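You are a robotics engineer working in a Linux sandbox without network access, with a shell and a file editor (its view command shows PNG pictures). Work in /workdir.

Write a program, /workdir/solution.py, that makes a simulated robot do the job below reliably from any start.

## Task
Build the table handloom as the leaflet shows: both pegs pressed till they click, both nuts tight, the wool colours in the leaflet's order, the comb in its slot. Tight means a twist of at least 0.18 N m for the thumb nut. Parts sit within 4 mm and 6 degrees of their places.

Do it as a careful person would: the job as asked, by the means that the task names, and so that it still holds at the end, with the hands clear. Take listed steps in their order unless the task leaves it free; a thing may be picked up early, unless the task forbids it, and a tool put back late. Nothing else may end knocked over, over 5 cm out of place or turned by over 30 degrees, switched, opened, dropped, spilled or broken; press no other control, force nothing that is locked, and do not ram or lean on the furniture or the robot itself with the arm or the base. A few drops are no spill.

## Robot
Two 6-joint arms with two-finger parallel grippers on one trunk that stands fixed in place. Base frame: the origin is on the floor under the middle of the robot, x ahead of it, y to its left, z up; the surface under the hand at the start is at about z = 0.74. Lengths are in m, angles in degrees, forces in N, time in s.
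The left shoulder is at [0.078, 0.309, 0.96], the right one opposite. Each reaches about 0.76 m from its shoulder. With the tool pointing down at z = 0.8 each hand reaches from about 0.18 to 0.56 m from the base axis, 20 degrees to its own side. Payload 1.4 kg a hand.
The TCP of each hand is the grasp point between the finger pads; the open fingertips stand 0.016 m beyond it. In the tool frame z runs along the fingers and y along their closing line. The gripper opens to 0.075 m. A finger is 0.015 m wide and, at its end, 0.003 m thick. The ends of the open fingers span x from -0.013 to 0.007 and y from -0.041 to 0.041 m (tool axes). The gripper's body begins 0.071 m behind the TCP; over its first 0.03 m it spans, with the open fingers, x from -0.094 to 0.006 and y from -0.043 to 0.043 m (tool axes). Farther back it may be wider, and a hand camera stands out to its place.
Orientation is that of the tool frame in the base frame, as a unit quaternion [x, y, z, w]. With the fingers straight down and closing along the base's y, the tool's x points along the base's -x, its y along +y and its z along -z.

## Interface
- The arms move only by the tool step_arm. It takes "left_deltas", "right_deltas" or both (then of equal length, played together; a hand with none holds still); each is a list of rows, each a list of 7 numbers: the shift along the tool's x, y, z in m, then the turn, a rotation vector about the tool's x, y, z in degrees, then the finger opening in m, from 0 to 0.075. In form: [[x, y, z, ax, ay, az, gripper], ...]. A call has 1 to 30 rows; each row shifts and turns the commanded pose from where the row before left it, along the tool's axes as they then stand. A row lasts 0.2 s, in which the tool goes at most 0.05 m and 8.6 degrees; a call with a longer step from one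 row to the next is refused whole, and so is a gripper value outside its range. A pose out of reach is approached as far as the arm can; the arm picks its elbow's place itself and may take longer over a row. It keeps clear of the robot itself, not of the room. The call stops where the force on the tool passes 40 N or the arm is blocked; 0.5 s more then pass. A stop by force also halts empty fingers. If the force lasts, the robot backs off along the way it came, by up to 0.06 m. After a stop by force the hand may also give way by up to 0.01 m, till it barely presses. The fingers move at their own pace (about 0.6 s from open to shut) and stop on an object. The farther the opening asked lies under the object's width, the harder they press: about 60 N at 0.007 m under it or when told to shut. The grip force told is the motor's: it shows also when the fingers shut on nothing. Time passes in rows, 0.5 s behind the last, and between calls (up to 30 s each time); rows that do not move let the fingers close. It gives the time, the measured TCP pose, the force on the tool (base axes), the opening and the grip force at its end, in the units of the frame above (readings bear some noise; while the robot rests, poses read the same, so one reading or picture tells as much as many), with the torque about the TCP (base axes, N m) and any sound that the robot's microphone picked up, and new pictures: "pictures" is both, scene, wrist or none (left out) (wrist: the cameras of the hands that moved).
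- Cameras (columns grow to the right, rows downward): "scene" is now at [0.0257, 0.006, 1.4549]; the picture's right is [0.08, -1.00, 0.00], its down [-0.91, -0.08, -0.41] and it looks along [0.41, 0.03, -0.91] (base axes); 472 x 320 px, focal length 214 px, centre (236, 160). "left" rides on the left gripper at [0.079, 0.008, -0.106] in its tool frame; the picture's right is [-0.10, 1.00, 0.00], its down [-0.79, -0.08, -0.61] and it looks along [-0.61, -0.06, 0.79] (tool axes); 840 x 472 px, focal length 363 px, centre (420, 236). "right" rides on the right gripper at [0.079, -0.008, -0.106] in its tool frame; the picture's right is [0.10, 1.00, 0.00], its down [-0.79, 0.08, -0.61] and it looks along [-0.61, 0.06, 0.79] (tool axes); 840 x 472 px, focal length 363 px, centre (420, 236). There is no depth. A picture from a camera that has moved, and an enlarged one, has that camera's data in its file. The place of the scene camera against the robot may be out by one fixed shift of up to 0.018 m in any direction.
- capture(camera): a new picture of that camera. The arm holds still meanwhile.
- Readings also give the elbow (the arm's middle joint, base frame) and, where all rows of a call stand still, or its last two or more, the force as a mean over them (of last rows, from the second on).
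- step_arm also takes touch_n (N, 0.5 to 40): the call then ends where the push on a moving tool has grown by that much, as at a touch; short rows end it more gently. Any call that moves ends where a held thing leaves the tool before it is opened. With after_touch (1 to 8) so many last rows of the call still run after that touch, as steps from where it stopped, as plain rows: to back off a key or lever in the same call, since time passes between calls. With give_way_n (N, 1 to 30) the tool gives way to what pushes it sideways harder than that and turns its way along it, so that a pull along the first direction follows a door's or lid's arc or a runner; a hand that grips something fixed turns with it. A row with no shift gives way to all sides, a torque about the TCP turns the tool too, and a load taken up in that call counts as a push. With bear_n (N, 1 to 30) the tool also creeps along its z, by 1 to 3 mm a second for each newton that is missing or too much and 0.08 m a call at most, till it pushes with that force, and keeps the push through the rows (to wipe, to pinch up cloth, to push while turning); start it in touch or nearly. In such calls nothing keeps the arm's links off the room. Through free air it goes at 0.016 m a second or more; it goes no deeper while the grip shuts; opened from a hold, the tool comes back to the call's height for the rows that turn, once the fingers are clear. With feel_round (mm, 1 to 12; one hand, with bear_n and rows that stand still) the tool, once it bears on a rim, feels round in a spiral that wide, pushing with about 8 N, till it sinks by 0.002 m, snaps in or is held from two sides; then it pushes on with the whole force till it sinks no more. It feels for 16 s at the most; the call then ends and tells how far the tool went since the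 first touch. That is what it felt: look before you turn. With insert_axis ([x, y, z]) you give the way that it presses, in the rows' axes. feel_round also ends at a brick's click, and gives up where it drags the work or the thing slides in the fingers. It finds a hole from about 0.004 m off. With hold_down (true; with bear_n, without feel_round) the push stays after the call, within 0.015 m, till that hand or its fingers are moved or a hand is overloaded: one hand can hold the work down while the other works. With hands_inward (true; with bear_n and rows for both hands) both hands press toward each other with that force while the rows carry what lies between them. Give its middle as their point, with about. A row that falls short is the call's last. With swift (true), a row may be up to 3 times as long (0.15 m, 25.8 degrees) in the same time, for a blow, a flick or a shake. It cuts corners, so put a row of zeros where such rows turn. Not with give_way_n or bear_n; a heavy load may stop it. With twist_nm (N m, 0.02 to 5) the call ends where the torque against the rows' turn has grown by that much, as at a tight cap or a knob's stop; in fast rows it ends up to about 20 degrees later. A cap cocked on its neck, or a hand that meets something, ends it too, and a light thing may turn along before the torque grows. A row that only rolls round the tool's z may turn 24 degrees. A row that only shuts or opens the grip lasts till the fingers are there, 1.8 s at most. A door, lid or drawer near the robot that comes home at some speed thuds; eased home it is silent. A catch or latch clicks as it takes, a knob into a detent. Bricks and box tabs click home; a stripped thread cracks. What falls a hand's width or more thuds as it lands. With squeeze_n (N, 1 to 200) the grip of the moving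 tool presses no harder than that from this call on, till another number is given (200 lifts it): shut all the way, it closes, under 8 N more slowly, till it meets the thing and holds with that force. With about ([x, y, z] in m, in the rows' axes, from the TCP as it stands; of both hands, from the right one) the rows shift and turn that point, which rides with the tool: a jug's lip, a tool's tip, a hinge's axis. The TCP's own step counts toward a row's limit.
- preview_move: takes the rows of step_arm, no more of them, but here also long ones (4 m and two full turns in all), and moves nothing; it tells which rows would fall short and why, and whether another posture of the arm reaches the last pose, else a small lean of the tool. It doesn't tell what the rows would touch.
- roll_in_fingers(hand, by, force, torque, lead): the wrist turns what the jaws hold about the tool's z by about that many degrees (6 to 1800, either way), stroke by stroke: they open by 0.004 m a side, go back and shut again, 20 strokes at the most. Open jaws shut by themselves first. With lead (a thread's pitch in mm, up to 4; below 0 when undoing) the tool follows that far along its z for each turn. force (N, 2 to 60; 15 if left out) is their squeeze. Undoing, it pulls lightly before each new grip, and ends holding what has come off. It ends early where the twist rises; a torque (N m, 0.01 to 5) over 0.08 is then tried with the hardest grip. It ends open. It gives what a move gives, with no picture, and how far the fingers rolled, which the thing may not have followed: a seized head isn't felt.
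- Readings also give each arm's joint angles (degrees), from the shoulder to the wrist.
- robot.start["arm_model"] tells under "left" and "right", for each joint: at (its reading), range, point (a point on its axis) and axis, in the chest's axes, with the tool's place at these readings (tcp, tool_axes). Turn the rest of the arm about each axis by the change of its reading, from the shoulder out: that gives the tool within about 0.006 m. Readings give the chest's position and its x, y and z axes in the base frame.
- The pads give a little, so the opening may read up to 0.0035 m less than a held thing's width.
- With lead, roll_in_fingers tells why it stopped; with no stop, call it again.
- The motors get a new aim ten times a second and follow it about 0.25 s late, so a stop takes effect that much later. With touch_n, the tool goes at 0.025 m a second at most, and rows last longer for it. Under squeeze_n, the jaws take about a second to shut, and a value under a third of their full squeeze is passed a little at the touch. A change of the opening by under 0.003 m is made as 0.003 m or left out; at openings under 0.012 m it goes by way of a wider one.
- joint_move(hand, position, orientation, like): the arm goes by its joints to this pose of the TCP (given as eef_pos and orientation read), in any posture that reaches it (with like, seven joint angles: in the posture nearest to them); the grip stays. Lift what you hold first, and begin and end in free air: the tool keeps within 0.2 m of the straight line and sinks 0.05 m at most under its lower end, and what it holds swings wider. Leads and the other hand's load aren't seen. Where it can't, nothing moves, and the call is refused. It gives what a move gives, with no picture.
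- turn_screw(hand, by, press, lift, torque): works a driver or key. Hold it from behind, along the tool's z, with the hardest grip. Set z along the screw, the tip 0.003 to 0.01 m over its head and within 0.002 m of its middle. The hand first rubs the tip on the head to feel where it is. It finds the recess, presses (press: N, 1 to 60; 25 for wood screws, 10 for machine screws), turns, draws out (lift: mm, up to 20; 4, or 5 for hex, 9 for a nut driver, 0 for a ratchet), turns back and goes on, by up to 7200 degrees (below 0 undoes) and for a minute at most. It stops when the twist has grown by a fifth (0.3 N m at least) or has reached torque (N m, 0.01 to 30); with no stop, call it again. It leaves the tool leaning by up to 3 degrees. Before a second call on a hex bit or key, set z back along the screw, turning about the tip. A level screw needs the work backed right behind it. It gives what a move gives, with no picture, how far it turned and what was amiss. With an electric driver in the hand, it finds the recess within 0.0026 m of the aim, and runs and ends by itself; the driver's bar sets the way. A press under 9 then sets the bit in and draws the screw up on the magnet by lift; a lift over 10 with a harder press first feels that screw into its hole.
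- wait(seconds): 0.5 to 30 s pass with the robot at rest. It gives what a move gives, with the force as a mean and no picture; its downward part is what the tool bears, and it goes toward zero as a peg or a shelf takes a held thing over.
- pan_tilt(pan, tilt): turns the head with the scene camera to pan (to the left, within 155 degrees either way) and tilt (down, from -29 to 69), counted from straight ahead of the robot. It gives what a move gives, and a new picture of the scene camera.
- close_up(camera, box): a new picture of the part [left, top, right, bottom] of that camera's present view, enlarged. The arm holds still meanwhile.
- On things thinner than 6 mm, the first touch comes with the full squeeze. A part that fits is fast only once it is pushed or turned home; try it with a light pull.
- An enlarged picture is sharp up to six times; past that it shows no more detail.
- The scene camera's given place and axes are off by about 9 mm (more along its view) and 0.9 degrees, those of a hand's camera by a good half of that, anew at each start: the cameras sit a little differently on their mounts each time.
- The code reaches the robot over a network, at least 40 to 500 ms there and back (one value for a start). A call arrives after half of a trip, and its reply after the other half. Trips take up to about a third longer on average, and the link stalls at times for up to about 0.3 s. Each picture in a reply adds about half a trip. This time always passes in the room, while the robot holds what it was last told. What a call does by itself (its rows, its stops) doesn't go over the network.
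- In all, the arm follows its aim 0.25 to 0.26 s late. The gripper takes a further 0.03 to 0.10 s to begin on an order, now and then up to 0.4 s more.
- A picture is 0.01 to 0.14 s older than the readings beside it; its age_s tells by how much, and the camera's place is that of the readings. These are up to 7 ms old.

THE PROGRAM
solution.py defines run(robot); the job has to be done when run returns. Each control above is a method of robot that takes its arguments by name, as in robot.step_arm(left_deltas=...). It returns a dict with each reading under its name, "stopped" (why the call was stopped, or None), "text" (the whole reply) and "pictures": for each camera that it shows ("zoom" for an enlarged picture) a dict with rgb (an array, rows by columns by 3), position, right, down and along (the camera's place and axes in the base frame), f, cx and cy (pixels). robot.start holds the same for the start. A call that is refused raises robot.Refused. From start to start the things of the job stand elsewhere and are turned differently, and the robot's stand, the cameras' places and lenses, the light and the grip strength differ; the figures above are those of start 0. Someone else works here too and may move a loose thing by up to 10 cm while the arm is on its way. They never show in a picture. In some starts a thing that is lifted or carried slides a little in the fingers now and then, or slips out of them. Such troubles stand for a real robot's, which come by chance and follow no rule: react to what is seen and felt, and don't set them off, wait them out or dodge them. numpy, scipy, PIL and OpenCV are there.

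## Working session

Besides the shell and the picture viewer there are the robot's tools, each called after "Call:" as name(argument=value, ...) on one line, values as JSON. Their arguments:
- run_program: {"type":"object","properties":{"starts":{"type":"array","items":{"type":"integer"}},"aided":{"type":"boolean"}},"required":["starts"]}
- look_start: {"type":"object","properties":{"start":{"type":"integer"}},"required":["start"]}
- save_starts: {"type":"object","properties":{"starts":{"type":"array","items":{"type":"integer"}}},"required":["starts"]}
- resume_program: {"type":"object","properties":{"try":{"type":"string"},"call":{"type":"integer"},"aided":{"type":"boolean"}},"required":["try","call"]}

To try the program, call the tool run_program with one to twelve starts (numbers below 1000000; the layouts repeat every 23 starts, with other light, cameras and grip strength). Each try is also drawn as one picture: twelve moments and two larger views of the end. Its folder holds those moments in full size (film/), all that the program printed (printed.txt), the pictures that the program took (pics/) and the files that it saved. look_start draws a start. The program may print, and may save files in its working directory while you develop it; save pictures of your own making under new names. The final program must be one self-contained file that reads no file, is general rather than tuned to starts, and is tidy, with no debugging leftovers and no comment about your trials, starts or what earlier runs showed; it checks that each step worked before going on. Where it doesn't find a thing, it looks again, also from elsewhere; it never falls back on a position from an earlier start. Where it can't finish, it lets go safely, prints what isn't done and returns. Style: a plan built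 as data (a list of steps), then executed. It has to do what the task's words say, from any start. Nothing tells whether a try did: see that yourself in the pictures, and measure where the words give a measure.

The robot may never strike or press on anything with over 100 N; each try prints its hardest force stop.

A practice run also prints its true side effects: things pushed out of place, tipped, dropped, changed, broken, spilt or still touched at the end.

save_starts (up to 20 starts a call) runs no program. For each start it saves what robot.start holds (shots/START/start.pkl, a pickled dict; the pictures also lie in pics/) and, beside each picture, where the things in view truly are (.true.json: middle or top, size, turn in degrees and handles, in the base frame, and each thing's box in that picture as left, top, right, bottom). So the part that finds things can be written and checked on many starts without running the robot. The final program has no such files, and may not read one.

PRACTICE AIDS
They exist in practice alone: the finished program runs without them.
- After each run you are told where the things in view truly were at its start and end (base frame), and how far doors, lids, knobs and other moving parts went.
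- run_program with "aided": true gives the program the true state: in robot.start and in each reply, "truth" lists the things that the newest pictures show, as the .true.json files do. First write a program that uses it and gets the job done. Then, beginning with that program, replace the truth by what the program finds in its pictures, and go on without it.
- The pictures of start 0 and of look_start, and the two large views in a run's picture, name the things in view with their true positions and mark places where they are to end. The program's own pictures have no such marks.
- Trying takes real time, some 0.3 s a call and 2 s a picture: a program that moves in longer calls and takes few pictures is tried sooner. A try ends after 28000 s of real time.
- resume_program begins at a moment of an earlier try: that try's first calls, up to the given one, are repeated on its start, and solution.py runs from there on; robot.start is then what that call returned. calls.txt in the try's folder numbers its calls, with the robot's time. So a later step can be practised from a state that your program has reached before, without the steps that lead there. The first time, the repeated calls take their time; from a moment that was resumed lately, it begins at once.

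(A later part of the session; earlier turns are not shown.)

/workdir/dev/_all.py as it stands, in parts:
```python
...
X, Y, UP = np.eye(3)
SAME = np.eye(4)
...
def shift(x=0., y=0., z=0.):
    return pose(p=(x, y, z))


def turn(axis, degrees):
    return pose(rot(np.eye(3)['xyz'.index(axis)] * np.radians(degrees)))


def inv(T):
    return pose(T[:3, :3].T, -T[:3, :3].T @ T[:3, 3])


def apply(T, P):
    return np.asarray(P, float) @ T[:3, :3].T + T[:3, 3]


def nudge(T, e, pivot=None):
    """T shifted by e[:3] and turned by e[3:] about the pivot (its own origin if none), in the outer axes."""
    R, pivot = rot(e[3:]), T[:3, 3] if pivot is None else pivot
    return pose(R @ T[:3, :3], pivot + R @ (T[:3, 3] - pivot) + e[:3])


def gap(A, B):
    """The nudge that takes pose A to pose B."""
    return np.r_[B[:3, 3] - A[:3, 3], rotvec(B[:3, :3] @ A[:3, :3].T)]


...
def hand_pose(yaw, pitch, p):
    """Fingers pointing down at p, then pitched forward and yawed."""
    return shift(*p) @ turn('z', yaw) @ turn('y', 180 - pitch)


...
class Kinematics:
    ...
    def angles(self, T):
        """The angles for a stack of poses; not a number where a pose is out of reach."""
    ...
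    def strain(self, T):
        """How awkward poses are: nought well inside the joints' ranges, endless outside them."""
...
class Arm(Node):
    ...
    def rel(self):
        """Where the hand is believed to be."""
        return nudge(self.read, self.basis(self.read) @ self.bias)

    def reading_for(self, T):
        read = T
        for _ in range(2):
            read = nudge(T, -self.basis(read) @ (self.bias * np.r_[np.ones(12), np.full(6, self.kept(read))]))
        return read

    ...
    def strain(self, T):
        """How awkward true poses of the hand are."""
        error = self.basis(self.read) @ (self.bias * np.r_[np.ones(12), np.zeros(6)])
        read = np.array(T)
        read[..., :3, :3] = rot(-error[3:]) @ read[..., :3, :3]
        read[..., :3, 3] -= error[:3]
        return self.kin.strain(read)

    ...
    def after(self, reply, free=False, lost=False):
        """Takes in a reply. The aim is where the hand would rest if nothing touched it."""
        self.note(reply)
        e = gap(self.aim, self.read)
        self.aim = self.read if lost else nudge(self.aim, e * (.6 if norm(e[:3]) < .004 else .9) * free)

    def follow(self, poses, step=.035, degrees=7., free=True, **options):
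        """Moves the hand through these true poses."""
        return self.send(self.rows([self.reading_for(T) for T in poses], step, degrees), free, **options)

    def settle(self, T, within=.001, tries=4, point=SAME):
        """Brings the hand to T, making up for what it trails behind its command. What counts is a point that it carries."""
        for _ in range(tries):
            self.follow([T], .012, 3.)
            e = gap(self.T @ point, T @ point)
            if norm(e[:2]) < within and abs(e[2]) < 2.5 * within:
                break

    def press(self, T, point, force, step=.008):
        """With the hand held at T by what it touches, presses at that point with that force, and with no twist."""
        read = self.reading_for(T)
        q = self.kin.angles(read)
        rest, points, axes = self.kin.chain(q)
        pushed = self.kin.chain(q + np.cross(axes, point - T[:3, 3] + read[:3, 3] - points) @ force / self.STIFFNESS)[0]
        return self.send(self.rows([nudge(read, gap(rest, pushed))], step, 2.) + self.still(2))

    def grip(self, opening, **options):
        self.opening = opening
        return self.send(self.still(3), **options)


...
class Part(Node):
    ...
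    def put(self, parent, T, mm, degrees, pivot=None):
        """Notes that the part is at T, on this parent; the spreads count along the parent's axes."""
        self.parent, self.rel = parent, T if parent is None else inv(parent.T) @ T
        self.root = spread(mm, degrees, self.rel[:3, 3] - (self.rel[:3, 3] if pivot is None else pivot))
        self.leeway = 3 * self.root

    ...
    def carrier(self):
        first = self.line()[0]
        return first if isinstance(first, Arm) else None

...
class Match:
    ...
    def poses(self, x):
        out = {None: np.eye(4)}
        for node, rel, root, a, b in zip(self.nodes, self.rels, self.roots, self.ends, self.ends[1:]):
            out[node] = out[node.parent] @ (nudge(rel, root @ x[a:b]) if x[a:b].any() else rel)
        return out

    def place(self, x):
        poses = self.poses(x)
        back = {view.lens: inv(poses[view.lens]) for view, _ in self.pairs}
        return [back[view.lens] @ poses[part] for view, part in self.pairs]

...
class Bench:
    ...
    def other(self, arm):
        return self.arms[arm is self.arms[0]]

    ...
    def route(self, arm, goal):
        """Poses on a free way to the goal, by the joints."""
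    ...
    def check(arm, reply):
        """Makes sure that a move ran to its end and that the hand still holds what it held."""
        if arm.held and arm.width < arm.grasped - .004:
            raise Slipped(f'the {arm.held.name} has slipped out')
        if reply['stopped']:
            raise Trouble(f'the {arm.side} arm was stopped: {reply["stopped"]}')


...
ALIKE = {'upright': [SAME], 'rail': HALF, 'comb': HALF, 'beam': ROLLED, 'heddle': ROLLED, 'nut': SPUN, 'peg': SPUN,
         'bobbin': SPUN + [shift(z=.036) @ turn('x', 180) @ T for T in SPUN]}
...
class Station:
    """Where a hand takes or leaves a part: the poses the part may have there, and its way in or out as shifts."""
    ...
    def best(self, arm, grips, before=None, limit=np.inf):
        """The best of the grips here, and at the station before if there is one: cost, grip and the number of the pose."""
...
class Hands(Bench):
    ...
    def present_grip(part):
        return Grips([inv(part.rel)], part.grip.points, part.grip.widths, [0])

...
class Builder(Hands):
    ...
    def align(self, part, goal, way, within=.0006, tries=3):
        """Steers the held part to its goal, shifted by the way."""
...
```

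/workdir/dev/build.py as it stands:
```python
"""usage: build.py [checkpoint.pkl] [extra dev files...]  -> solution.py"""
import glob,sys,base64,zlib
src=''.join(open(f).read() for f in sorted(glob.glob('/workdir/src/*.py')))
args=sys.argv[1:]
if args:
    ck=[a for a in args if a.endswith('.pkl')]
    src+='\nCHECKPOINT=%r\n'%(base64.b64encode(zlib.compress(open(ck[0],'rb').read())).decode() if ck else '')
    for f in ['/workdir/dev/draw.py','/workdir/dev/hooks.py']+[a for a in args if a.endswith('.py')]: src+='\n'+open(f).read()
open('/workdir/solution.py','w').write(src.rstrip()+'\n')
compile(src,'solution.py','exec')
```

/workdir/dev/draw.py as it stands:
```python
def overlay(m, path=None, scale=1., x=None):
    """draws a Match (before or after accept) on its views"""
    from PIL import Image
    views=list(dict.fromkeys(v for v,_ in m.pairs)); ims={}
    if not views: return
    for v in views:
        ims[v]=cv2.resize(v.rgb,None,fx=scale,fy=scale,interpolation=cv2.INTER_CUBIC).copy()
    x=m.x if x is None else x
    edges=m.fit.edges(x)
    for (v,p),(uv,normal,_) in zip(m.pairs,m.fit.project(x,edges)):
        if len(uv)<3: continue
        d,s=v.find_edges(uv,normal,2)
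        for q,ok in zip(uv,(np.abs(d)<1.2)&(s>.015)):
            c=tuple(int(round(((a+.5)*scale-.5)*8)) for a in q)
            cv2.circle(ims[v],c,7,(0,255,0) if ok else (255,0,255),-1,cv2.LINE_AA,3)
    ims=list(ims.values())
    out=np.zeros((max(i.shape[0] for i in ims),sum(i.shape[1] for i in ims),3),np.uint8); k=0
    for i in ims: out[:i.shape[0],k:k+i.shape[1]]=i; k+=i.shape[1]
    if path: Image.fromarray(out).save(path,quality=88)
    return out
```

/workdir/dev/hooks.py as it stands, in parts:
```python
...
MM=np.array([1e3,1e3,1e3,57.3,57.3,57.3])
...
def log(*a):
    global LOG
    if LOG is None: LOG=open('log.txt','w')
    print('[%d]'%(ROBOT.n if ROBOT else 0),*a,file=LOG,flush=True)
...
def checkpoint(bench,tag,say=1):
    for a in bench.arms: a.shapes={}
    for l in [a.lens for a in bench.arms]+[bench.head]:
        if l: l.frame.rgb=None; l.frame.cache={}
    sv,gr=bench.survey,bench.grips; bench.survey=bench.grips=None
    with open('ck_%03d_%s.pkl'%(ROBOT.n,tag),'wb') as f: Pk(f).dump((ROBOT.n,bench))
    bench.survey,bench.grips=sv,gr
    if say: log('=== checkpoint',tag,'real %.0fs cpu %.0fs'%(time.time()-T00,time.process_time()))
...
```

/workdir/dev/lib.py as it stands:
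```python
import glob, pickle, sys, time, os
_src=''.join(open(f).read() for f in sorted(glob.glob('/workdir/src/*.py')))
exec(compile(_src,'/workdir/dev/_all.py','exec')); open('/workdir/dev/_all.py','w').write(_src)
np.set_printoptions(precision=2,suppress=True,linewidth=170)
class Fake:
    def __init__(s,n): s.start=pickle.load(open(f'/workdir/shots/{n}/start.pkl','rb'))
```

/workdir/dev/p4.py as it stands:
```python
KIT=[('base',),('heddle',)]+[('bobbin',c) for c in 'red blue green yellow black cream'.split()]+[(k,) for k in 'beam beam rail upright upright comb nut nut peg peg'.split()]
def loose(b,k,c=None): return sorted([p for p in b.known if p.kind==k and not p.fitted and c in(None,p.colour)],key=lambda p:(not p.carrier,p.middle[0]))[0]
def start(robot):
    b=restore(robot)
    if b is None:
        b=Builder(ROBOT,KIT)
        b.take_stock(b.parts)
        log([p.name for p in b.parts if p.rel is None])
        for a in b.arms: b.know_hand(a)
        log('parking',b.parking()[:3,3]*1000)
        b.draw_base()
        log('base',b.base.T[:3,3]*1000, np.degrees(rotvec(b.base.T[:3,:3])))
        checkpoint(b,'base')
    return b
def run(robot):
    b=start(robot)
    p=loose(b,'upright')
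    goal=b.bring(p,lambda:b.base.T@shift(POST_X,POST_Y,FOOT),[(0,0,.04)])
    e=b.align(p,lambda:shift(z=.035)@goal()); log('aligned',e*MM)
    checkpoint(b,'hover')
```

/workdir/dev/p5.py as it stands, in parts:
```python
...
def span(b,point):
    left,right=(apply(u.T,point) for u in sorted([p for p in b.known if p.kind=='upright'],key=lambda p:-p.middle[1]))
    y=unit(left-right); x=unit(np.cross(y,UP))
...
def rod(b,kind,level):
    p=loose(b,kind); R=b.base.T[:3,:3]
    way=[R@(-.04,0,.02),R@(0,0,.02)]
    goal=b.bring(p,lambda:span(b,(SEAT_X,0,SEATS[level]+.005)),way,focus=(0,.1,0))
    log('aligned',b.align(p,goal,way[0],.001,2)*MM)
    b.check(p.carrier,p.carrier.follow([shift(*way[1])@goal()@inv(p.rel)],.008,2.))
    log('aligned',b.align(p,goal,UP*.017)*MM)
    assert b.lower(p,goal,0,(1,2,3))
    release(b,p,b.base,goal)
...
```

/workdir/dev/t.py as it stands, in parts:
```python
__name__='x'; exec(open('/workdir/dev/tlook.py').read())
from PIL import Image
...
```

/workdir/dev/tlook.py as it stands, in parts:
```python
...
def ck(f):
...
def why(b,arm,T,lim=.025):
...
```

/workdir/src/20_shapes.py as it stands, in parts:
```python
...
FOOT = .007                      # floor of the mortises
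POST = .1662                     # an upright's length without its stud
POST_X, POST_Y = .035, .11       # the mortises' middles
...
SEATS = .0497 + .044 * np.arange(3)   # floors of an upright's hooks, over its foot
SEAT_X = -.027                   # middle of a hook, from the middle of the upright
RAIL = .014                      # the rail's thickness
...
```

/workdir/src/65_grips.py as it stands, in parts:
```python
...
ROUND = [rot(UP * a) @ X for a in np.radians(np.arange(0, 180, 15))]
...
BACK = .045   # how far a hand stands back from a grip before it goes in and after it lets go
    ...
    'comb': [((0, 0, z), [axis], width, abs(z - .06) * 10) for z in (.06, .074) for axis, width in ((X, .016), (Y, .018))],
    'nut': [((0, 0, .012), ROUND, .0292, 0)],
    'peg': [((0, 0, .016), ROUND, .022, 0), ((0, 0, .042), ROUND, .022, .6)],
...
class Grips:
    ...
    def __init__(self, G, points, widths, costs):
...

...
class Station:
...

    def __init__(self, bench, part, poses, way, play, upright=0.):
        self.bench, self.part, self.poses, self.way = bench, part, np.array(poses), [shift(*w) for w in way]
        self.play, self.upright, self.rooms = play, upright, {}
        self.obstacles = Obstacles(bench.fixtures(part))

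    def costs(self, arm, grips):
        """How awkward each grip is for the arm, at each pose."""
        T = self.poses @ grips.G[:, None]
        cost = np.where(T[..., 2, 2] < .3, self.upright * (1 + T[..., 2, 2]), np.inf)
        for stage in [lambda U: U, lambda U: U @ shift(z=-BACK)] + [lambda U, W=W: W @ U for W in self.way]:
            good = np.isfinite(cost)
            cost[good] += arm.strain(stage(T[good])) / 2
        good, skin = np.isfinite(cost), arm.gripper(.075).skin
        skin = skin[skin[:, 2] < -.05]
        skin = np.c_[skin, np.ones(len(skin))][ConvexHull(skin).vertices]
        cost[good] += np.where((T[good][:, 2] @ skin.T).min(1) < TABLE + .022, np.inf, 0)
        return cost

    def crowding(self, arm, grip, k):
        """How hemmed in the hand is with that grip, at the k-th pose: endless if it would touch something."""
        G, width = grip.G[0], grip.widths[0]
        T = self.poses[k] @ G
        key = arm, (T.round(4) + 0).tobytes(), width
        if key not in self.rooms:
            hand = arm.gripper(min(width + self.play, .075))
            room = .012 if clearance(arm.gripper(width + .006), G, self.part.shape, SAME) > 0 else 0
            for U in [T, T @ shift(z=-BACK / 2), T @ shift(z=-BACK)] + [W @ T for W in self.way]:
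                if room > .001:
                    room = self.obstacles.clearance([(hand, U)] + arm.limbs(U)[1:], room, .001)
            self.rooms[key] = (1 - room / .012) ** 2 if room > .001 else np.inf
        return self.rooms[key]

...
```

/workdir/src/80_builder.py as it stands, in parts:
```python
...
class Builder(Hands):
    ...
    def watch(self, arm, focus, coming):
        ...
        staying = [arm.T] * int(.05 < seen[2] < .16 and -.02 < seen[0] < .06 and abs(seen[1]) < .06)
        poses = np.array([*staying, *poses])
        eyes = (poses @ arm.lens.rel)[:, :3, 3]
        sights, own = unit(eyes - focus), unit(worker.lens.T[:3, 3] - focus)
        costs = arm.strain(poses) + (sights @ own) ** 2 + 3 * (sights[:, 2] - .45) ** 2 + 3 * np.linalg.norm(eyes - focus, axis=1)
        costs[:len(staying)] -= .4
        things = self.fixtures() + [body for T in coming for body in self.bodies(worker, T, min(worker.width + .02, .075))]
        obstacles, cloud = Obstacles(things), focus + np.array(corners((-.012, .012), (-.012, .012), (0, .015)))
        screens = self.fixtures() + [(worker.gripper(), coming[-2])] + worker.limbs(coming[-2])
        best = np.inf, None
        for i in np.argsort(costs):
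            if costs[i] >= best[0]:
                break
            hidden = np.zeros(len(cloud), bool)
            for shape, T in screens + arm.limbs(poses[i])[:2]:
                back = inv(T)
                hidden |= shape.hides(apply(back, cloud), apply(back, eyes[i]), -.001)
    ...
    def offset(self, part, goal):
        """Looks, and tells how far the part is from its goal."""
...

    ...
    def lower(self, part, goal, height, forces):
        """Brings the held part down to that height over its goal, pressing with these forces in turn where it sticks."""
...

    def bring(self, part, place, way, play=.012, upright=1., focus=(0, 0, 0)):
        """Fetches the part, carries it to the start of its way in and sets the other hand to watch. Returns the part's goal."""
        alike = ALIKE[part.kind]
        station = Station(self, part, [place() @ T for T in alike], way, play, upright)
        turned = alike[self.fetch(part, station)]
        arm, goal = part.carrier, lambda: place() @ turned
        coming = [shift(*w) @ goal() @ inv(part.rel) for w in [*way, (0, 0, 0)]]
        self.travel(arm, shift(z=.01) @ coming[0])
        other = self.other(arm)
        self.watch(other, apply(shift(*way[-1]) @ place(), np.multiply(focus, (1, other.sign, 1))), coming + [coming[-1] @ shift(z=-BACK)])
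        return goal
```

Call:
resume_program(try="021_start0", call=349, aided=true)

```text
start 0: the program ran to its end; ended at 561 s after 14 calls; force stops 0; side effects: loom beam1 is still touched; picture: runs/022_start0/film.png
truly, at the start (base frame, m): loom base middle [0.548, 0.055, 0.767], turned -99.0 degrees; warp beam middle [0.501, -0.165, 0.757], turned -1.0 degrees; red heddle rod middle [0.501, -0.212, 0.754], turned -1.0 degrees; warp beam middle [0.5, -0.258, 0.757], turned -1.0 degrees; loom upright middle [0.547, 0.465, 0.754], turned -93.0 degrees; loom upright middle [0.537, 0.377, 0.754], turned -93.0 degrees; bobbin rail middle [0.489, 0.286, 0.766], turned -7.0 degrees; red wool bobbin middle [0.604, -0.314, 0.764], turned -91.0 degrees; blue wool bobbin middle [0.444, -0.311, 0.764], turned -91.0 degrees; cream wool bobbin middle [0.523, -0.373, 0.764], turned -91.0 degrees; green wool bobbin middle [0.603, -0.374, 0.764], turned -91.0 degrees; yellow wool bobbin middle [0.443, -0.372, 0.764], turned -91.0 degrees; black wool bobbin middle [0.524, -0.312, 0.764], turned -91.0 degrees; small beating comb middle [0.371, 0.392, 0.755], turned 173.0 degrees; warping peg middle [0.364, -0.31, 0.77], turned -91.0 degrees; thumb nut middle [0.369, 0.496, 0.755], turned -97.0 degrees
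truly, at the end (base frame, m): loom base middle [0.368, 0.021, 0.767], turned -92.0 degrees; warp beam middle [0.501, -0.165, 0.757], turned -1.0 degrees; red heddle rod middle [0.501, -0.212, 0.754], turned -1.0 degrees; warp beam middle [0.499, -0.259, 0.795], turned -1.0 degrees; loom upright middle [0.386, -0.09, 0.843], turned -92.0 degrees; loom upright middle [0.393, 0.13, 0.843], turned -92.0 degrees; bobbin rail middle [0.489, 0.286, 0.766], turned -7.0 degrees; red wool bobbin middle [0.604, -0.314, 0.764], turned -91.0 degrees; blue wool bobbin middle [0.444, -0.311, 0.764], turned -91.0 degrees; cream wool bobbin middle [0.523, -0.373, 0.764], turned -91.0 degrees; green wool bobbin middle [0.603, -0.374, 0.764], turned -91.0 degrees; yellow wool bobbin middle [0.443, -0.372, 0.764], turned -91.0 degrees; black wool bobbin middle [0.524, -0.312, 0.764], turned -91.0 degrees; small beating comb middle [0.371, 0.392, 0.755], turned 173.0 degrees; warping peg middle [0.305, -0.062, 0.801], turned 73.0 degrees; thumb nut middle [0.369, 0.496, 0.755], turned -97.0 degrees
 Trouble(f'the {arm.side} hand has no free way')
<run_path>.Trouble: the right hand has no free way
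```

```bash
cd /workdir && ./lg 022 | grep -v span | head -90
```

```text
[353] look 353 ['right'] OK | r:beam=132/0.99
[355] look 355 ['right'] OK | r:beam=131/0.98
[361] look 361 ['right'] OK | r:beam=109/1.00
[363] Traceback (most recent call last):
  File "solution.py", line 1870, in run
    rod(b,'beam',0); rod(b,'heddle',1); rod(b,'beam',2); rail(b)
    ~~~^^^^^^^^^^^^
  File "solution.py", line 1852, in rod
  File "solution.py", line 1709, in bring
    self.travel(arm, shift(z=.01) @ coming[0])
    ~~~~~~~~~~~^^^^^^^^^^^^^^^^^^^^^^^^^^^^^^^
  File "solution.py", line 1254, in travel
    raise Trouble(f'the {arm.side} hand has no free way')
<run_path>.Trouble: the right hand has no free way
```

```bash
cd /workdir && cat dev/tsurvey.py dev/truth.py; cat > dev/tr.py <<'EOF'
__name__='x'; exec(open('/workdir/dev/tlook.py').read()); exec(open('/workdir/dev/p4.py').read()); exec(open('/workdir/dev/p5.py').read())
b=ck(sorted(glob.glob('runs/022_start0/ck_*'))[-1])
p=loose(b,'beam'); place=span(b,(SEAT_X,0,SEATS[0]+.005)); way=[(-.04,0,.02),(0,0,.02)]
st=Station(b,p,[place@T for T in ALIKE['beam']],way,.012,1)
arm=p.carrier; c,_,k=st.best(arm,b.present_grip(p)); print(c,k)
goal=shift(z=.01)@shift(*way[0])@st.poses[k]@inv(p.rel)
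np.set_printoptions(precision=3)
print(arm.T); print(goal); print(np.degrees(arm.kin.angles(np.array([arm.read,goal]))))
b.other(arm).read=b.other(arm).reading_for(b.other(arm).home)
why(b,arm,arm.T); why(b,arm,goal)
t=time.time(); r=b.route(arm,goal); print(r is None,time.time()-t)
EOF
python dev/tr.py
```

```text
exec(open('/workdir/dev/lib.py').read()); exec(open('/workdir/dev/truth.py').read()); exec(open('/workdir/dev/draw.py').read())
for n in map(int,sys.argv[1:]):
    d=pickle.load(open(f'runs/009_start{n}/survey.pkl','rb'))
    lens=Lens(None,'scene',d['full'])
    S=Survey(lens,stitch(d['tiles']))
    t=time.time(); known=[]; mer=[]
    tr=true_poses(d['truth'])
    for p in [Part(k) for k in os.environ["K"].split()] if "K" in os.environ else [Part("base"),Part("heddle")]+[Part("bobbin",c) for c in "red blue green yellow black cream".split()]+[Part(k) for k in "beam beam rail upright upright comb nut nut peg peg".split()]:
        if S.find(p,known): known.append(p)
        mer.append(S.merit)
    lens.root=spread(5,.4)
    for p in known: p.put(None,p.T,(20,20,.5),(.3,.3,2),p.middle)
    m=Match([(S.view,p) for p in known],None,(6,4,3,2,2,2)).accept()
    overlay(m,f'v/o{n}.png',1.)
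    print(n,'%.1fs'%(time.time()-t),len(known),np.array(mer))
    err=[]
    for name,kind,T in tr:
        q=apply(T,SHAPES[kind].middle)
        c=[p for p in known if p.kind==kind and (kind!='bobbin' or p.colour in name)]
        if c: err.append(np.r_[(min(c,key=lambda p:norm(p.middle-q)).middle-q)*1e3,q])
    err=np.array(err); A=np.c_[np.ones(len(err)),err[:,3:5]]; res=err[:,:3]-A@np.linalg.lstsq(A,err[:,:3],rcond=None)[0]
    print('   mean',err[:,:3].mean(0),'max dev',np.abs(err-err.mean(0)).max(0)[:3],'res',np.abs(res).max(0), 'tilt %.1f'%max(angle(p.T[:3,2],UP) for p in known if p.kind in('nut','peg','bobbin','rail')))
def true_poses(truth):
    """truth list -> [(name, kind, T)] for things as they lie at the start"""
    out=[]
    yaw_tray=[t['yaw'] for t in truth if t['name']=='bobbin rail'][0]
    for t in truth:
        n=t['name']; c=np.array(t['centre'])
        kind={'loom base':'base','warp beam':'beam','red heddle rod':'heddle','loom upright':'upright','bobbin rail':'rail','small beating comb':'comb','warping peg':'peg','thumb nut':'nut'}.get(n,'bobbin' if 'bobbin' in n else None)
        if kind is None: continue
        R={'base':turn('z',t['yaw']+90),'upright':turn('z',yaw_tray+90)@turn('x',90),'comb':turn('z',t['yaw']+90)@turn('y',90)}.get(kind,turn('z',t['yaw']+90) if kind in('beam','heddle','rail') else np.eye(4))
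        out.append((n,kind,shift(c[0],c[1],TABLE+(0 if kind=='base' else TRAY))@lying(SHAPES[kind],R)))
    return out
def lying(shape, R):
    middle = apply(R, shape.middle)
    return shift(-middle[0], -middle[1], -apply(R, shape.skin)[:, 2].min()) @ R
0.5827550170703791 9
[[-0.987  0.013  0.159  0.51 ]
 [ 0.011  1.    -0.011 -0.263]
 [-0.159 -0.009 -0.987  0.805]
 [ 0.     0.     0.     1.   ]]
[[ 0.09  -0.707  0.702  0.341]
 [-0.988  0.024  0.152  0.017]
 [-0.124 -0.707 -0.696  0.838]
 [ 0.     0.     0.     1.   ]]
[[  3.404  49.174  74.455  50.554   3.227   3.224]
 [ 64.389  28.611 117.679   1.418 -34.56  -38.148]]
   body 0 height 0.049 []
   body 1 height 0.043 []
   body 2 height 0.270 []
   body 3 height 0.269 []
   body 4 height 0.196 []
   body 0 height 0.076 []
   body 1 height 0.079 [('upright', 0.013), ('upright', 0.013), ('peg', 0.005), ('peg', 0.005)]
   body 2 height 0.249 []
   body 3 height 0.241 []
   body 4 height 0.179 []
True 5.386528253555298
```

```bash
cd /workdir && python - <<'EOF'
s=open('dev/p5.py').read()
s=s.replace("way=[R@(-.04,0,.02),R@(0,0,.02)]","way=[R@(-.045,0,.05),R@(-.033,0,.02),R@(0,0,.02)]")
s=s.replace("""    log('aligned',b.align(p,goal,way[0],.001,2)*MM)
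    b.check(p.carrier,p.carrier.follow([shift(*way[1])@goal()@inv(p.rel)],.008,2.))
""","""    log('aligned',b.align(p,goal,way[0],.0015,1)*MM)
    b.check(p.carrier,p.carrier.follow([shift(*way[1])@goal()@inv(p.rel)],.008,2.))
    log('aligned',b.align(p,goal,way[1],.001,2)*MM)
    b.check(p.carrier,p.carrier.follow([shift(*way[2])@goal()@inv(p.rel)],.008,2.))
""")
open('dev/p5.py','w').write(s)
EOF
sed -i 's/way=\[(-.04,0,.02),(0,0,.02)\]/way=[(-.045,0,.05),(-.033,0,.02),(0,0,.02)]/' dev/tr.py; python dev/tr.py | tail -6;  python dev/build.py runs/021_start0/ck_349_peg.pkl dev/p4.py dev/p5.py
```

```text
   body 0 height 0.106 []
   body 1 height 0.109 [('upright', 0.018), ('upright', 0.018)]
   body 2 height 0.277 []
   body 3 height 0.272 []
   body 4 height 0.209 []
False 4.114742994308472
```

Call:
resume_program(try="021_start0", call=349, aided=true)

```text
start 0: the program ran to its end; ended at 850 s after 237 calls; force stops 0; side effects: none; picture: runs/023_start0/film.png
truly, at the start (base frame, m): loom base middle [0.548, 0.055, 0.767], turned -99.0 degrees; warp beam middle [0.501, -0.165, 0.757], turned -1.0 degrees; red heddle rod middle [0.501, -0.212, 0.754], turned -1.0 degrees; warp beam middle [0.5, -0.258, 0.757], turned -1.0 degrees; loom upright middle [0.547, 0.465, 0.754], turned -93.0 degrees; loom upright middle [0.537, 0.377, 0.754], turned -93.0 degrees; bobbin rail middle [0.489, 0.286, 0.766], turned -7.0 degrees; red wool bobbin middle [0.604, -0.314, 0.764], turned -91.0 degrees; blue wool bobbin middle [0.444, -0.311, 0.764], turned -91.0 degrees; cream wool bobbin middle [0.523, -0.373, 0.764], turned -91.0 degrees; green wool bobbin middle [0.603, -0.374, 0.764], turned -91.0 degrees; yellow wool bobbin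 middle [0.443, -0.372, 0.764], turned -91.0 degrees; black wool bobbin middle [0.524, -0.312, 0.764], turned -91.0 degrees; small beating comb middle [0.371, 0.392, 0.755], turned 173.0 degrees; warping peg middle [0.364, -0.31, 0.77], turned -91.0 degrees; thumb nut middle [0.369, 0.496, 0.755], turned -97.0 degrees
truly, at the end (base frame, m): loom base middle [0.368, 0.021, 0.767], turned -92.0 degrees; warp beam middle [0.375, 0.019, 0.889], turned 88.0 degrees; red heddle rod middle [0.375, 0.019, 0.845], turned 88.0 degrees; warp beam middle [0.376, 0.019, 0.801], turned 88.0 degrees; loom upright middle [0.385, -0.09, 0.843], turned -92.0 degrees; loom upright middle [0.392, 0.13, 0.843], turned -92.0 degrees; bobbin rail middle [0.401, 0.02, 0.932], turned -91.0 degrees; small beating comb middle [0.371, 0.392, 0.755], turned 173.0 degrees; warping peg middle [0.305, -0.062, 0.801], turned 73.0 degrees; warping peg middle [0.311, 0.108, 0.8], turned 147.0 degrees; right loom tray middle [0.49, -0.275, 0.747], turned -91.0 degrees; left loom tray middle [0.481, 0.388, 0.747], turned -97.0 degrees
```

```bash
cd /workdir && ./lg 023 | grep -v span | sed 's/\[.left., .right., .scene.\]/3/' | head -90
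```

```text
[353] look 353 ['right'] OK | r:beam=132/0.99
[356] look 356 ['right'] OK | r:beam=130/1.00
[362] look 362 ['right'] OK | r:beam=107/0.99
[370] look 370 3 OK | l:base=195/0.97 l:beam=163/0.94 r:base=72/1.00 r:beam=91/0.98 r:comb=52/0.69 s:base=74/0.84 s:beam=16/0.44 s:beam=20/0.60
[375] look 375 3 OK | l:base=169/0.95 l:beam=165/0.95 r:base=72/1.00 r:beam=91/0.99 s:base=80/0.82 s:beam=18/0.22
[375] aligned [ 0.3 -0.1  0.3  0.1 -0.1  0.2]
[379] look 379 3 OK | l:base=165/0.93 l:beam=164/0.96 r:base=68/1.00 r:beam=87/1.00 s:base=87/0.89 s:beam=21/0.33
[379] aligned [-0.1  0.6  1.1  0.1 -0.   0.1]
[383] look 383 3 OK | l:base=168/0.95 l:beam=147/0.93 r:base=58/0.95 r:beam=88/0.99 s:base=48/0.98
[388] look 388 3 OK | l:base=168/0.95 l:beam=143/0.94 r:base=63/0.95 r:beam=90/0.97 s:base=47/0.96 s:upright=293/0.69
[394] look 394 3 OK | l:base=163/0.95 l:beam=144/0.94 r:base=58/0.98 r:beam=91/0.92 s:base=47/0.94
[399] look 399 3 OK | l:base=166/0.96 l:beam=143/0.92 r:base=66/0.95 r:beam=90/0.96 s:base=47/0.94 s:upright=308/0.66
[399] aligned [ 1.  -1.3 -1.1 -0.   0.1 -0.1]
[404] look 404 3 OK | l:base=155/0.95 l:beam=141/0.94 r:base=61/0.95 r:beam=88/0.99 s:base=53/0.91
[404]       lower [-1.  -1.1  0.6 -0.1  0.2 -0.1] 1 [-0.3  0.6 -0.5]
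[410] look 410 3 OK | l:base=170/0.96 l:beam=179/0.53 r:base=71/1.00 r:beam=90/0.76 s:base=65/0.94 s:beam=29/0.59 s:peg=18/0.50
[410] beam left at [-0.4 -2.1  1.2 -0.2  0.  -0.3]
[410] === checkpoint beam real 63s cpu 18s
[414] look 414 ['right'] OK | r:base=20/0.95 r:heddle=134/0.99 r:yellow=27/0.56
[416] look 416 ['right'] OK | r:base=17/0.94 r:heddle=133/0.98
[422] look 422 ['right'] OK | r:base=18/0.89 r:heddle=109/0.99
[429] look 429 3 OK | l:base=92/0.96 l:heddle=130/0.92 l:beam=178/0.48 r:base=58/1.00 r:heddle=92/0.99 r:beam=77/0.49 s:base=37/0.95 s:heddle=15/0.40 s:beam=57/0.60
[434] look 434 3 OK | l:base=91/0.95 l:heddle=141/0.96 l:beam=179/0.53 r:base=56/1.00 r:heddle=91/0.99 r:beam=44/0.66 s:base=40/0.95 s:heddle=15/0.27 s:beam=41/0.51
[434] aligned [-0.5  0.3  1.  -0.3 -0.4  0.1]
[438] look 438 3 OK | l:base=80/0.96 l:heddle=159/0.91 l:beam=149/0.57 r:base=55/1.00 r:heddle=86/0.98 s:base=46/0.93 s:heddle=17/0.41
[442] look 442 3 OK | l:base=76/0.97 l:heddle=159/0.88 l:beam=150/0.52 r:base=55/1.00 r:heddle=86/0.91 s:base=48/0.94 s:heddle=16/0.44
[442] aligned [-0.3  0.3 -1.2  0.   0.1 -0. ]
[446] look 446 3 OK | l:base=90/0.97 l:heddle=117/0.92 l:beam=178/0.53 r:base=53/0.94 r:heddle=87/0.90 r:beam=67/0.48
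[455] look 455 3 OK | l:base=88/0.98 l:heddle=121/0.98 l:beam=178/0.54 r:base=51/0.98 r:heddle=88/0.97 r:beam=70/0.50 s:upright=188/0.67
[459] look 459 3 OK | l:base=89/0.98 l:heddle=122/0.97 l:beam=178/0.54 r:base=50/0.98 r:heddle=88/0.94 r:beam=67/0.48 s:upright=192/0.68
[459] aligned [ 0.5 -0.4 -1.  -0.   0.2  0. ]
[464] look 464 3 OK | l:base=79/0.97 l:heddle=124/0.94 l:beam=167/0.57 r:base=49/0.98 r:heddle=84/0.90 r:beam=54/0.50 s:upright=231/0.64
[464]       lower [ 0.5 -0.7  0.4 -0.1  0.1 -0. ] 1 [-1.   0.7  1.2]
[470] look 470 3 OK | l:base=79/0.96 l:heddle=174/0.61 l:beam=178/0.62 r:base=51/1.00 r:heddle=89/0.64 s:base=31/0.94
[470] heddle left at [-0.4 -0.7 -0.2  0.1 -0.6 -0.2]
[470] === checkpoint heddle real 127s cpu 35s
[475] look 475 ['right'] OK | r:base=23/0.96 r:beam=131/1.00
[478] look 478 ['right'] OK | r:base=24/0.96 r:beam=129/0.98
[484] look 484 ['right'] OK | r:base=20/1.00 r:cream=37/0.68 r:beam=110/0.98
[489] look 489 3 OK | l:base=95/0.87 l:heddle=128/0.56 l:beam=134/0.87 r:base=18/0.89 r:heddle=65/0.69 r:beam=98/0.97 s:base=56/1.00 s:heddle=120/0.40 s:beam=134/0.69 s:beam=155/0.92
[494] look 494 3 OK | l:base=95/0.91 l:heddle=128/0.53 l:beam=139/0.93 r:base=17/0.94 r:heddle=77/0.58 r:beam=24/0.62 r:beam=98/0.97 s:base=80/1.00 s:beam=157/0.89
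[494] aligned [-1.6  0.3 -0.8 -0.1  0.2 -0. ]
[498] look 498 3 OK | l:base=82/0.87 l:heddle=128/0.52 l:beam=157/0.93 r:base=21/0.95 r:heddle=61/0.66 r:beam=90/0.93 s:base=70/1.00 s:beam=120/0.61 s:beam=151/0.92
[502] look 502 3 OK | l:base=83/0.92 l:heddle=128/0.50 l:beam=154/0.88 r:base=22/1.00 r:heddle=57/0.65 r:beam=90/0.97 s:base=71/1.00 s:beam=125/0.63 s:beam=155/0.90
[502] aligned [-0.9  0.3  1.2  0.4 -0.1 -0.1]
[506] look 506 3 OK | l:base=90/0.87 l:beam=166/0.94 r:base=24/1.00 r:beam=90/0.96 s:base=20/1.00 s:heddle=200/0.48 s:beam=134/0.68 s:beam=166/0.96
[515] look 515 3 OK | l:base=89/0.91 l:beam=163/0.94 r:base=24/0.88 r:beam=90/0.96 s:base=20/1.00 s:heddle=200/0.52 s:beam=133/0.67 s:beam=166/0.96
[515] aligned [ 0.4  0.  -0.4  0.   0.1 -0.2]
[520] look 520 3 OK | l:base=92/0.91 l:beam=157/0.90 r:base=33/1.00 r:beam=92/0.98 s:base=23/1.00 s:heddle=191/0.52 s:beam=134/0.66 s:beam=149/0.96
[520]       lower [-0.5 -1.9  3.4 -0.6  0.4 -0.2] 1 [-0.9 -0.9 -1.3]
[524] look 524 3 OK | l:base=92/0.97 l:beam=155/0.90 l:upright=26/0.69 r:base=34/1.00 r:beam=92/0.99 s:base=22/1.00 s:heddle=171/0.46 s:beam=133/0.66 s:beam=150/0.93
[524]       lower [-0.  -1.8  1.  -0.3  0.3  0. ] 2 [-1.2 -0.9  0.6]
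[530] look 530 3 OK | l:base=92/0.93 l:beam=182/0.58 r:base=29/0.97 r:beam=94/0.66 s:base=22/1.00 s:heddle=200/0.52 s:beam=133/0.65 s:beam=191/0.57
[530] beam left at [ 1.3 -1.2  1.6 -0.6  0.7  0.1]
[530] === checkpoint beam real 181s cpu 46s
[533] look 533 ['left'] OK | l:base=39/1.00 l:rail=337/0.96
[536] look 536 ['left'] OK | l:base=22/1.00 l:rail=326/0.94
[542] look 542 ['left'] OK | l:base=28/1.00 l:rail=273/0.91
[547] === checkpoint railheld real 201s cpu 47s
[550] look 550 3 OK | l:rail=240/0.90 r:beam=33/0.61 r:rail=373/0.92 s:heddle=200/0.53 s:beam=212/0.48 s:rail=300/0.90
[554] look 554 3 OK | l:beam=16/0.56 l:rail=232/0.91 r:beam=31/0.65 r:rail=386/0.94 s:heddle=200/0.52 s:beam=212/0.51 s:rail=292/0.91
[557] look 557 3 OK | l:beam=16/0.56 l:rail=232/0.90 r:beam=30/0.63 r:rail=388/0.95 s:heddle=200/0.52 s:beam=212/0.53 s:rail=292/0.90
[563] look 563 3 OK | l:beam=15/0.60 l:rail=226/0.91 r:rail=388/0.94 s:heddle=200/0.56 s:beam=213/0.55 s:rail=294/0.91
[571] look 571 3 OK | l:beam=16/0.56 l:rail=225/0.94 r:rail=386/0.95 s:heddle=200/0.52 s:beam=213/0.54 s:rail=292/0.90
[575] look 575 3 OK | l:beam=17/0.65 l:rail=227/0.91 r:rail=383/0.95 s:heddle=200/0.54 s:beam=213/0.69 s:rail=291/0.90
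[575]       enter [-0.2  0.1 19.1  0.3  0.1  0.2] 0.6
[580] look 580 3 OK | l:beam=34/0.50 l:rail=236/0.91 r:beam=34/0.68 r:rail=338/0.93 s:heddle=201/0.55 s:beam=134/0.65 s:beam=213/0.45 s:rail=282/0.91
[580]       lower [ 0.5  0.3 -0.2  0.2 -0.1  0.4] 2 [ 0.8 -0.7  1. ]
[586] look 586 3 OK | l:beam=54/0.57 l:rail=225/0.92 r:rail=421/0.94 s:heddle=200/0.53 s:beam=213/0.42 s:rail=378/0.93
[586] rail left at [ 0.4  0.4  0.2 -0.1 -0.9  0.4]
[586] === checkpoint rail real 235s cpu 56s
```

```bash
cd /workdir && cat > dev/tr.py <<'EOF'
__name__='x'; exec(open('/workdir/dev/tlook.py').read()); exec(open('/workdir/dev/p4.py').read()); exec(open('/workdir/dev/p5.py').read())
b=ck('runs/023_start0/ck_586_rail.pkl')
np.set_printoptions(precision=1)
for arm in b.arms:
    print(arm.kin.wrist*1000, np.degrees(arm.kin.limits).T)
    p=apply(b.base.T,(POST_X,arm.sign*POST_Y,FOOT+POST+RAIL+.012))
    for dz in (0,.015,.03,.045,.06):
        T=hand_pose(0,0,p+UP*dz)
        print(arm.side,T[:3,3]*1000,np.degrees(arm.kin.angles(arm.reading_for(T))),np.degrees(arm.kin.angles(T)),arm.strain(T))
EOF
python dev/tr.py
```

```text
[ -44.     0.  -166.3] [[-173.  -88.    2.  -88.  -88. -118.]
 [ 148.  118.  175.   88.   88.  118.]]
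left [416.5 128.3 941.7] [-23.7  33.1  70.3  73.8  -1.3 -23.3] [-23.2  38.4  61.9  79.7   0.  -23.2] 0.029891267443010686
left [416.5 128.3 956.7] [-23.7  33.2  66.7  77.3  -1.3 -23.3] [-23.2  38.8  57.8  83.4   0.  -23.2] 0.16349810082782518
left [416.5 128.3 971.7] [-23.7  33.6  62.6  80.9  -1.3 -23.3] [-23.2  39.6  53.   87.4   0.  -23.2] 0.43715036688666853
left [416.5 128.3 986.7] [-23.7  34.4  58.   84.8  -1.3 -23.3] [-23.2  40.9  47.4  91.7   0.  -23.2] inf
left [ 416.5  128.3 1001.7] [-23.7  35.5  52.6  89.   -1.3 -23.3] [-23.2  42.9  40.3  96.8   0.  -23.2] inf
[ -44.     0.  -166.3] [[-148.  -88.    2.  -88.  -88. -118.]
 [ 173.  118.  175.   88.   88.  118.]]
right [409.8 -91.6 942.3] [26.4 42.1 56.1 84.9  4.9 25.6] [27.9 41.5 56.7 81.9 -0.  27.9] inf
right [409.8 -91.6 957.3] [26.3 42.9 51.3 88.9  4.9 25.6] [27.9 42.1 52.1 85.8 -0.  27.9] inf
right [409.8 -91.6 972.3] [26.3 44.1 45.6 93.3  4.9 25.5] [27.9 43.2 46.7 90.1 -0.  27.9] inf
right [409.8 -91.6 987.3] [26.3 46.3 38.3 98.5  4.9 25.5] [27.9 45.1 39.9 95.  -0.  27.9] inf
right [ 409.8  -91.6 1002.3] [ 26.3  50.5  26.7 105.9   4.9  25.5] [ 27.9  48.5  30.  101.5  -0.   27.9] inf
```

View /workdir/runs/023_start0/o586.jpg

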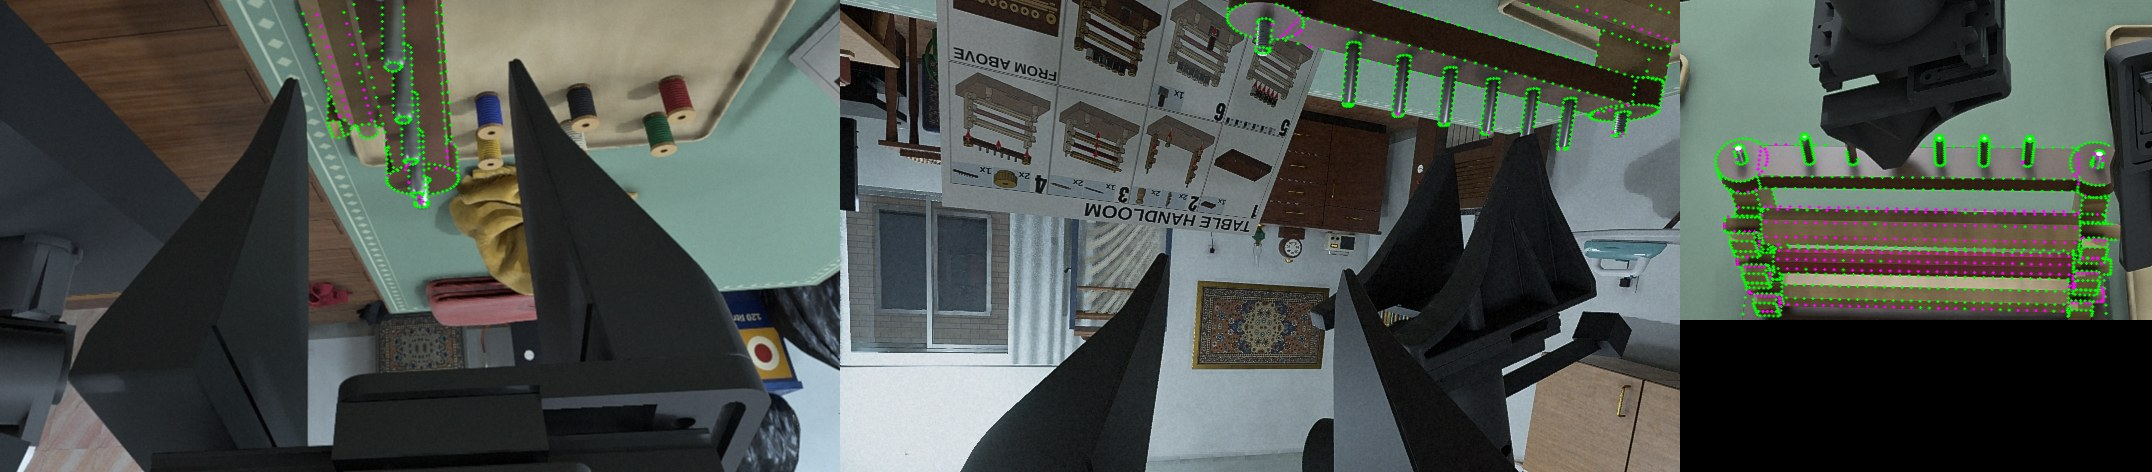

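```bash
cd /workdir && python - <<'EOF'
s=open('src/65_grips.py').read()
s=s.replace("""    def __init__(self, bench, part, poses, way, play, upright=0.):
        self.bench, self.part, self.poses, self.way = bench, part, np.array(poses), [shift(*w) for w in way]
        self.play, self.upright, self.rooms = play, upright, {}
""","""    def __init__(self, bench, part, poses, way, play, upright=0., moves=(shift(z=-BACK),)):
        self.bench, self.part, self.poses, self.way = bench, part, np.array(poses), [shift(*w) for w in way]
        self.play, self.upright, self.moves, self.rooms = play, upright, [SAME, *moves], {}
""")
s=s.replace("for stage in [lambda U: U, lambda U: U @ shift(z=-BACK)] + [lambda U, W=W: W @ U for W in self.way]:\n            good = np.isfinite(cost)\n            cost[good] += arm.strain(stage(T[good])) / 2",
"for W, M in [(SAME, M) for M in self.moves] + [(W, SAME) for W in self.way]:\n            good = np.isfinite(cost)\n            cost[good] += arm.strain(W @ T[good] @ M) / 2")
s=s.replace("for U in [T, T @ shift(z=-BACK / 2), T @ shift(z=-BACK)] + [W @ T for W in self.way]:","for U in [T @ M for M in self.moves] + [T @ shift(z=-BACK / 2)] + [W @ T for W in self.way]:")
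s=s.replace("'nut': [((0, 0, .012), ROUND, .0292, 0)],","'nut': [((0, 0, .018), ROUND, .0292, 0)],")
open('src/65_grips.py','w').write(s)
s=open('src/80_builder.py').read()
s=s.replace("def bring(self, part, place, way, play=.012, upright=1., focus=(0, 0, 0)):","def bring(self, part, place, way, play=.012, upright=1., focus=(0, 0, 0), moves=(shift(z=-BACK),)):")
s=s.replace("way, play, upright)\n        turned","way, play, upright, moves)\n        turned")
s=s.replace("coming + [coming[-1] @ shift(z=-BACK)])","[coming[-1] @ M for M in moves] + coming)")
s=s.replace("coming[-2]","coming[-1]")
open('src/80_builder.py','w').write(s)
EOF
cat > dev/p6.py <<'EOF'
def post(b,k): return [p for p in b.known if p.kind=='upright' and p.rel[1,3]*k>0][0]
def joints(arm): return np.degrees(arm.kin.angles(arm.read))
def nut(b,k):
    p=loose(b,'nut')
    goal=b.bring(p,lambda:post(b,k).T@shift(z=POST+RAIL),[(0,0,.018)],upright=600,moves=[turn('z',45)@shift(z=-.012),turn('z',90)@shift(z=-.012),shift(z=-.025)])
    arm=p.carrier; log(joints(arm), p.rel[:3,3]*1000)
    log('aligned',b.align(p,goal,UP*.015)*MM)
    checkpoint(b,'nutheld')
    b.lower(p,goal,.006,(1,2,4))
    T=p.T; log(gap(goal(),T)*MM)
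    e=gap(goal(),p.T)
    for a in (30,60,90):
        T=shift(z=e[2])@goal()@turn('z',-a)
        r=arm.press(T@inv(p.rel),T[:3,3],-UP*4); log(a,b.offset(p,goal)*MM,arm.force,r[arm.side+'_torque'],joints(arm))
    T=shift(z=gap(goal(),p.T)[2])@goal()@turn('z',-90)
    r=arm.press(T@inv(p.rel),T[:3,3],UP*3); log('pull',b.offset(p,goal)*MM,arm.force)
    r=arm.press(T@inv(p.rel),T[:3,3],-UP*2); log('back',b.offset(p,goal)*MM,arm.force)
    checkpoint(b,'nutstarted')
    p.put(b.base,p.T,(.5,.5,2),.6); arm.held=None; arm.grasped=0; arm.grip(.04)
    G=turn('x',180)
    T=post(b,k).T@shift(z=POST+RAIL+e[2]+.02); want=shift(z=e[2])@goal()@p.grip.G[0]
    want=nudge(want,np.r_[T[:3,3]-want[:3,3],np.cross(want[:3,2],-T[:3,2])])
    arm.settle(want); log('open',b.offset(p,goal)*MM,gap(want,arm.T)*MM,joints(arm))
    for i in range(3):
        r=b.robot.roll_in_fingers(hand=arm.side,by=720,force=15,torque=.25,lead=1.)
        arm.after(r,lost=True); arm.opening=arm.width
        log(r['text'].replace('\n',' / ')[:900]) if i==0 else 0
        log('rolled',b.offset(p,goal)*MM,gap(want,arm.T)*MM,joints(arm),arm.width)
def run(robot):
    try:
        b=start(robot)
        nut(b,1)
    except Exception:
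        log(traceback.format_exc()); print(traceback.format_exc()[-100:])
EOF
python dev/build.py runs/023_start0/ck_586_rail.pkl dev/p4.py dev/p5.py dev/p6.py
```

```text
(no output)
```

Call:
resume_program(try="023_start0", call=586, aided=true)

```text
start 0: the program ran to its end; ended at 1183 s after 72 calls; force stops 0; side effects: none; picture: runs/024_start0/film.png
truly, at the start (base frame, m): loom base middle [0.548, 0.055, 0.767], turned -99.0 degrees; warp beam middle [0.501, -0.165, 0.757], turned -1.0 degrees; red heddle rod middle [0.501, -0.212, 0.754], turned -1.0 degrees; warp beam middle [0.5, -0.258, 0.757], turned -1.0 degrees; loom upright middle [0.547, 0.465, 0.754], turned -93.0 degrees; loom upright middle [0.537, 0.377, 0.754], turned -93.0 degrees; bobbin rail middle [0.489, 0.286, 0.766], turned -7.0 degrees; red wool bobbin middle [0.604, -0.314, 0.764], turned -91.0 degrees; blue wool bobbin middle [0.444, -0.311, 0.764], turned -91.0 degrees; cream wool bobbin middle [0.523, -0.373, 0.764], turned -91.0 degrees; green wool bobbin middle [0.603, -0.374, 0.764], turned -91.0 degrees; yellow wool bobbin middle [0.443, -0.372, 0.764], turned -91.0 degrees; black wool bobbin middle [0.524, -0.312, 0.764], turned -91.0 degrees; small beating comb middle [0.371, 0.392, 0.755], turned 173.0 degrees; warping peg middle [0.364, -0.31, 0.77], turned -91.0 degrees; thumb nut middle [0.369, 0.496, 0.755], turned -97.0 degrees
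truly, at the end (base frame, m): loom base middle [0.368, 0.021, 0.767], turned -92.0 degrees; warp beam middle [0.375, 0.022, 0.889], turned 88.0 degrees; red heddle rod middle [0.375, 0.02, 0.845], turned 88.0 degrees; warp beam middle [0.375, 0.019, 0.801], turned 88.0 degrees; loom upright middle [0.385, -0.09, 0.843], turned -92.0 degrees; loom upright middle [0.392, 0.13, 0.843], turned -92.0 degrees; bobbin rail middle [0.401, 0.019, 0.932], turned -92.0 degrees; red wool bobbin middle [0.604, -0.314, 0.764], turned -91.0 degrees; blue wool bobbin middle [0.444, -0.311, 0.764], turned -91.0 degrees; cream wool bobbin middle [0.523, -0.373, 0.764], turned -91.0 degrees; green wool bobbin middle [0.603, -0.374, 0.764], turned -91.0 degrees; yellow wool bobbin middle [0.443, -0.372, 0.764], turned -91.0 degrees; black wool bobbin middle [0.524, -0.312, 0.764], turned -91.0 degrees; small beating comb middle [0.371, 0.392, 0.755], turned 173.0 degrees; warping peg middle [0.305, -0.062, 0.801], turned 73.0 degrees; thumb nut middle [0.404, 0.13, 0.937], turned -84.0 degrees
```

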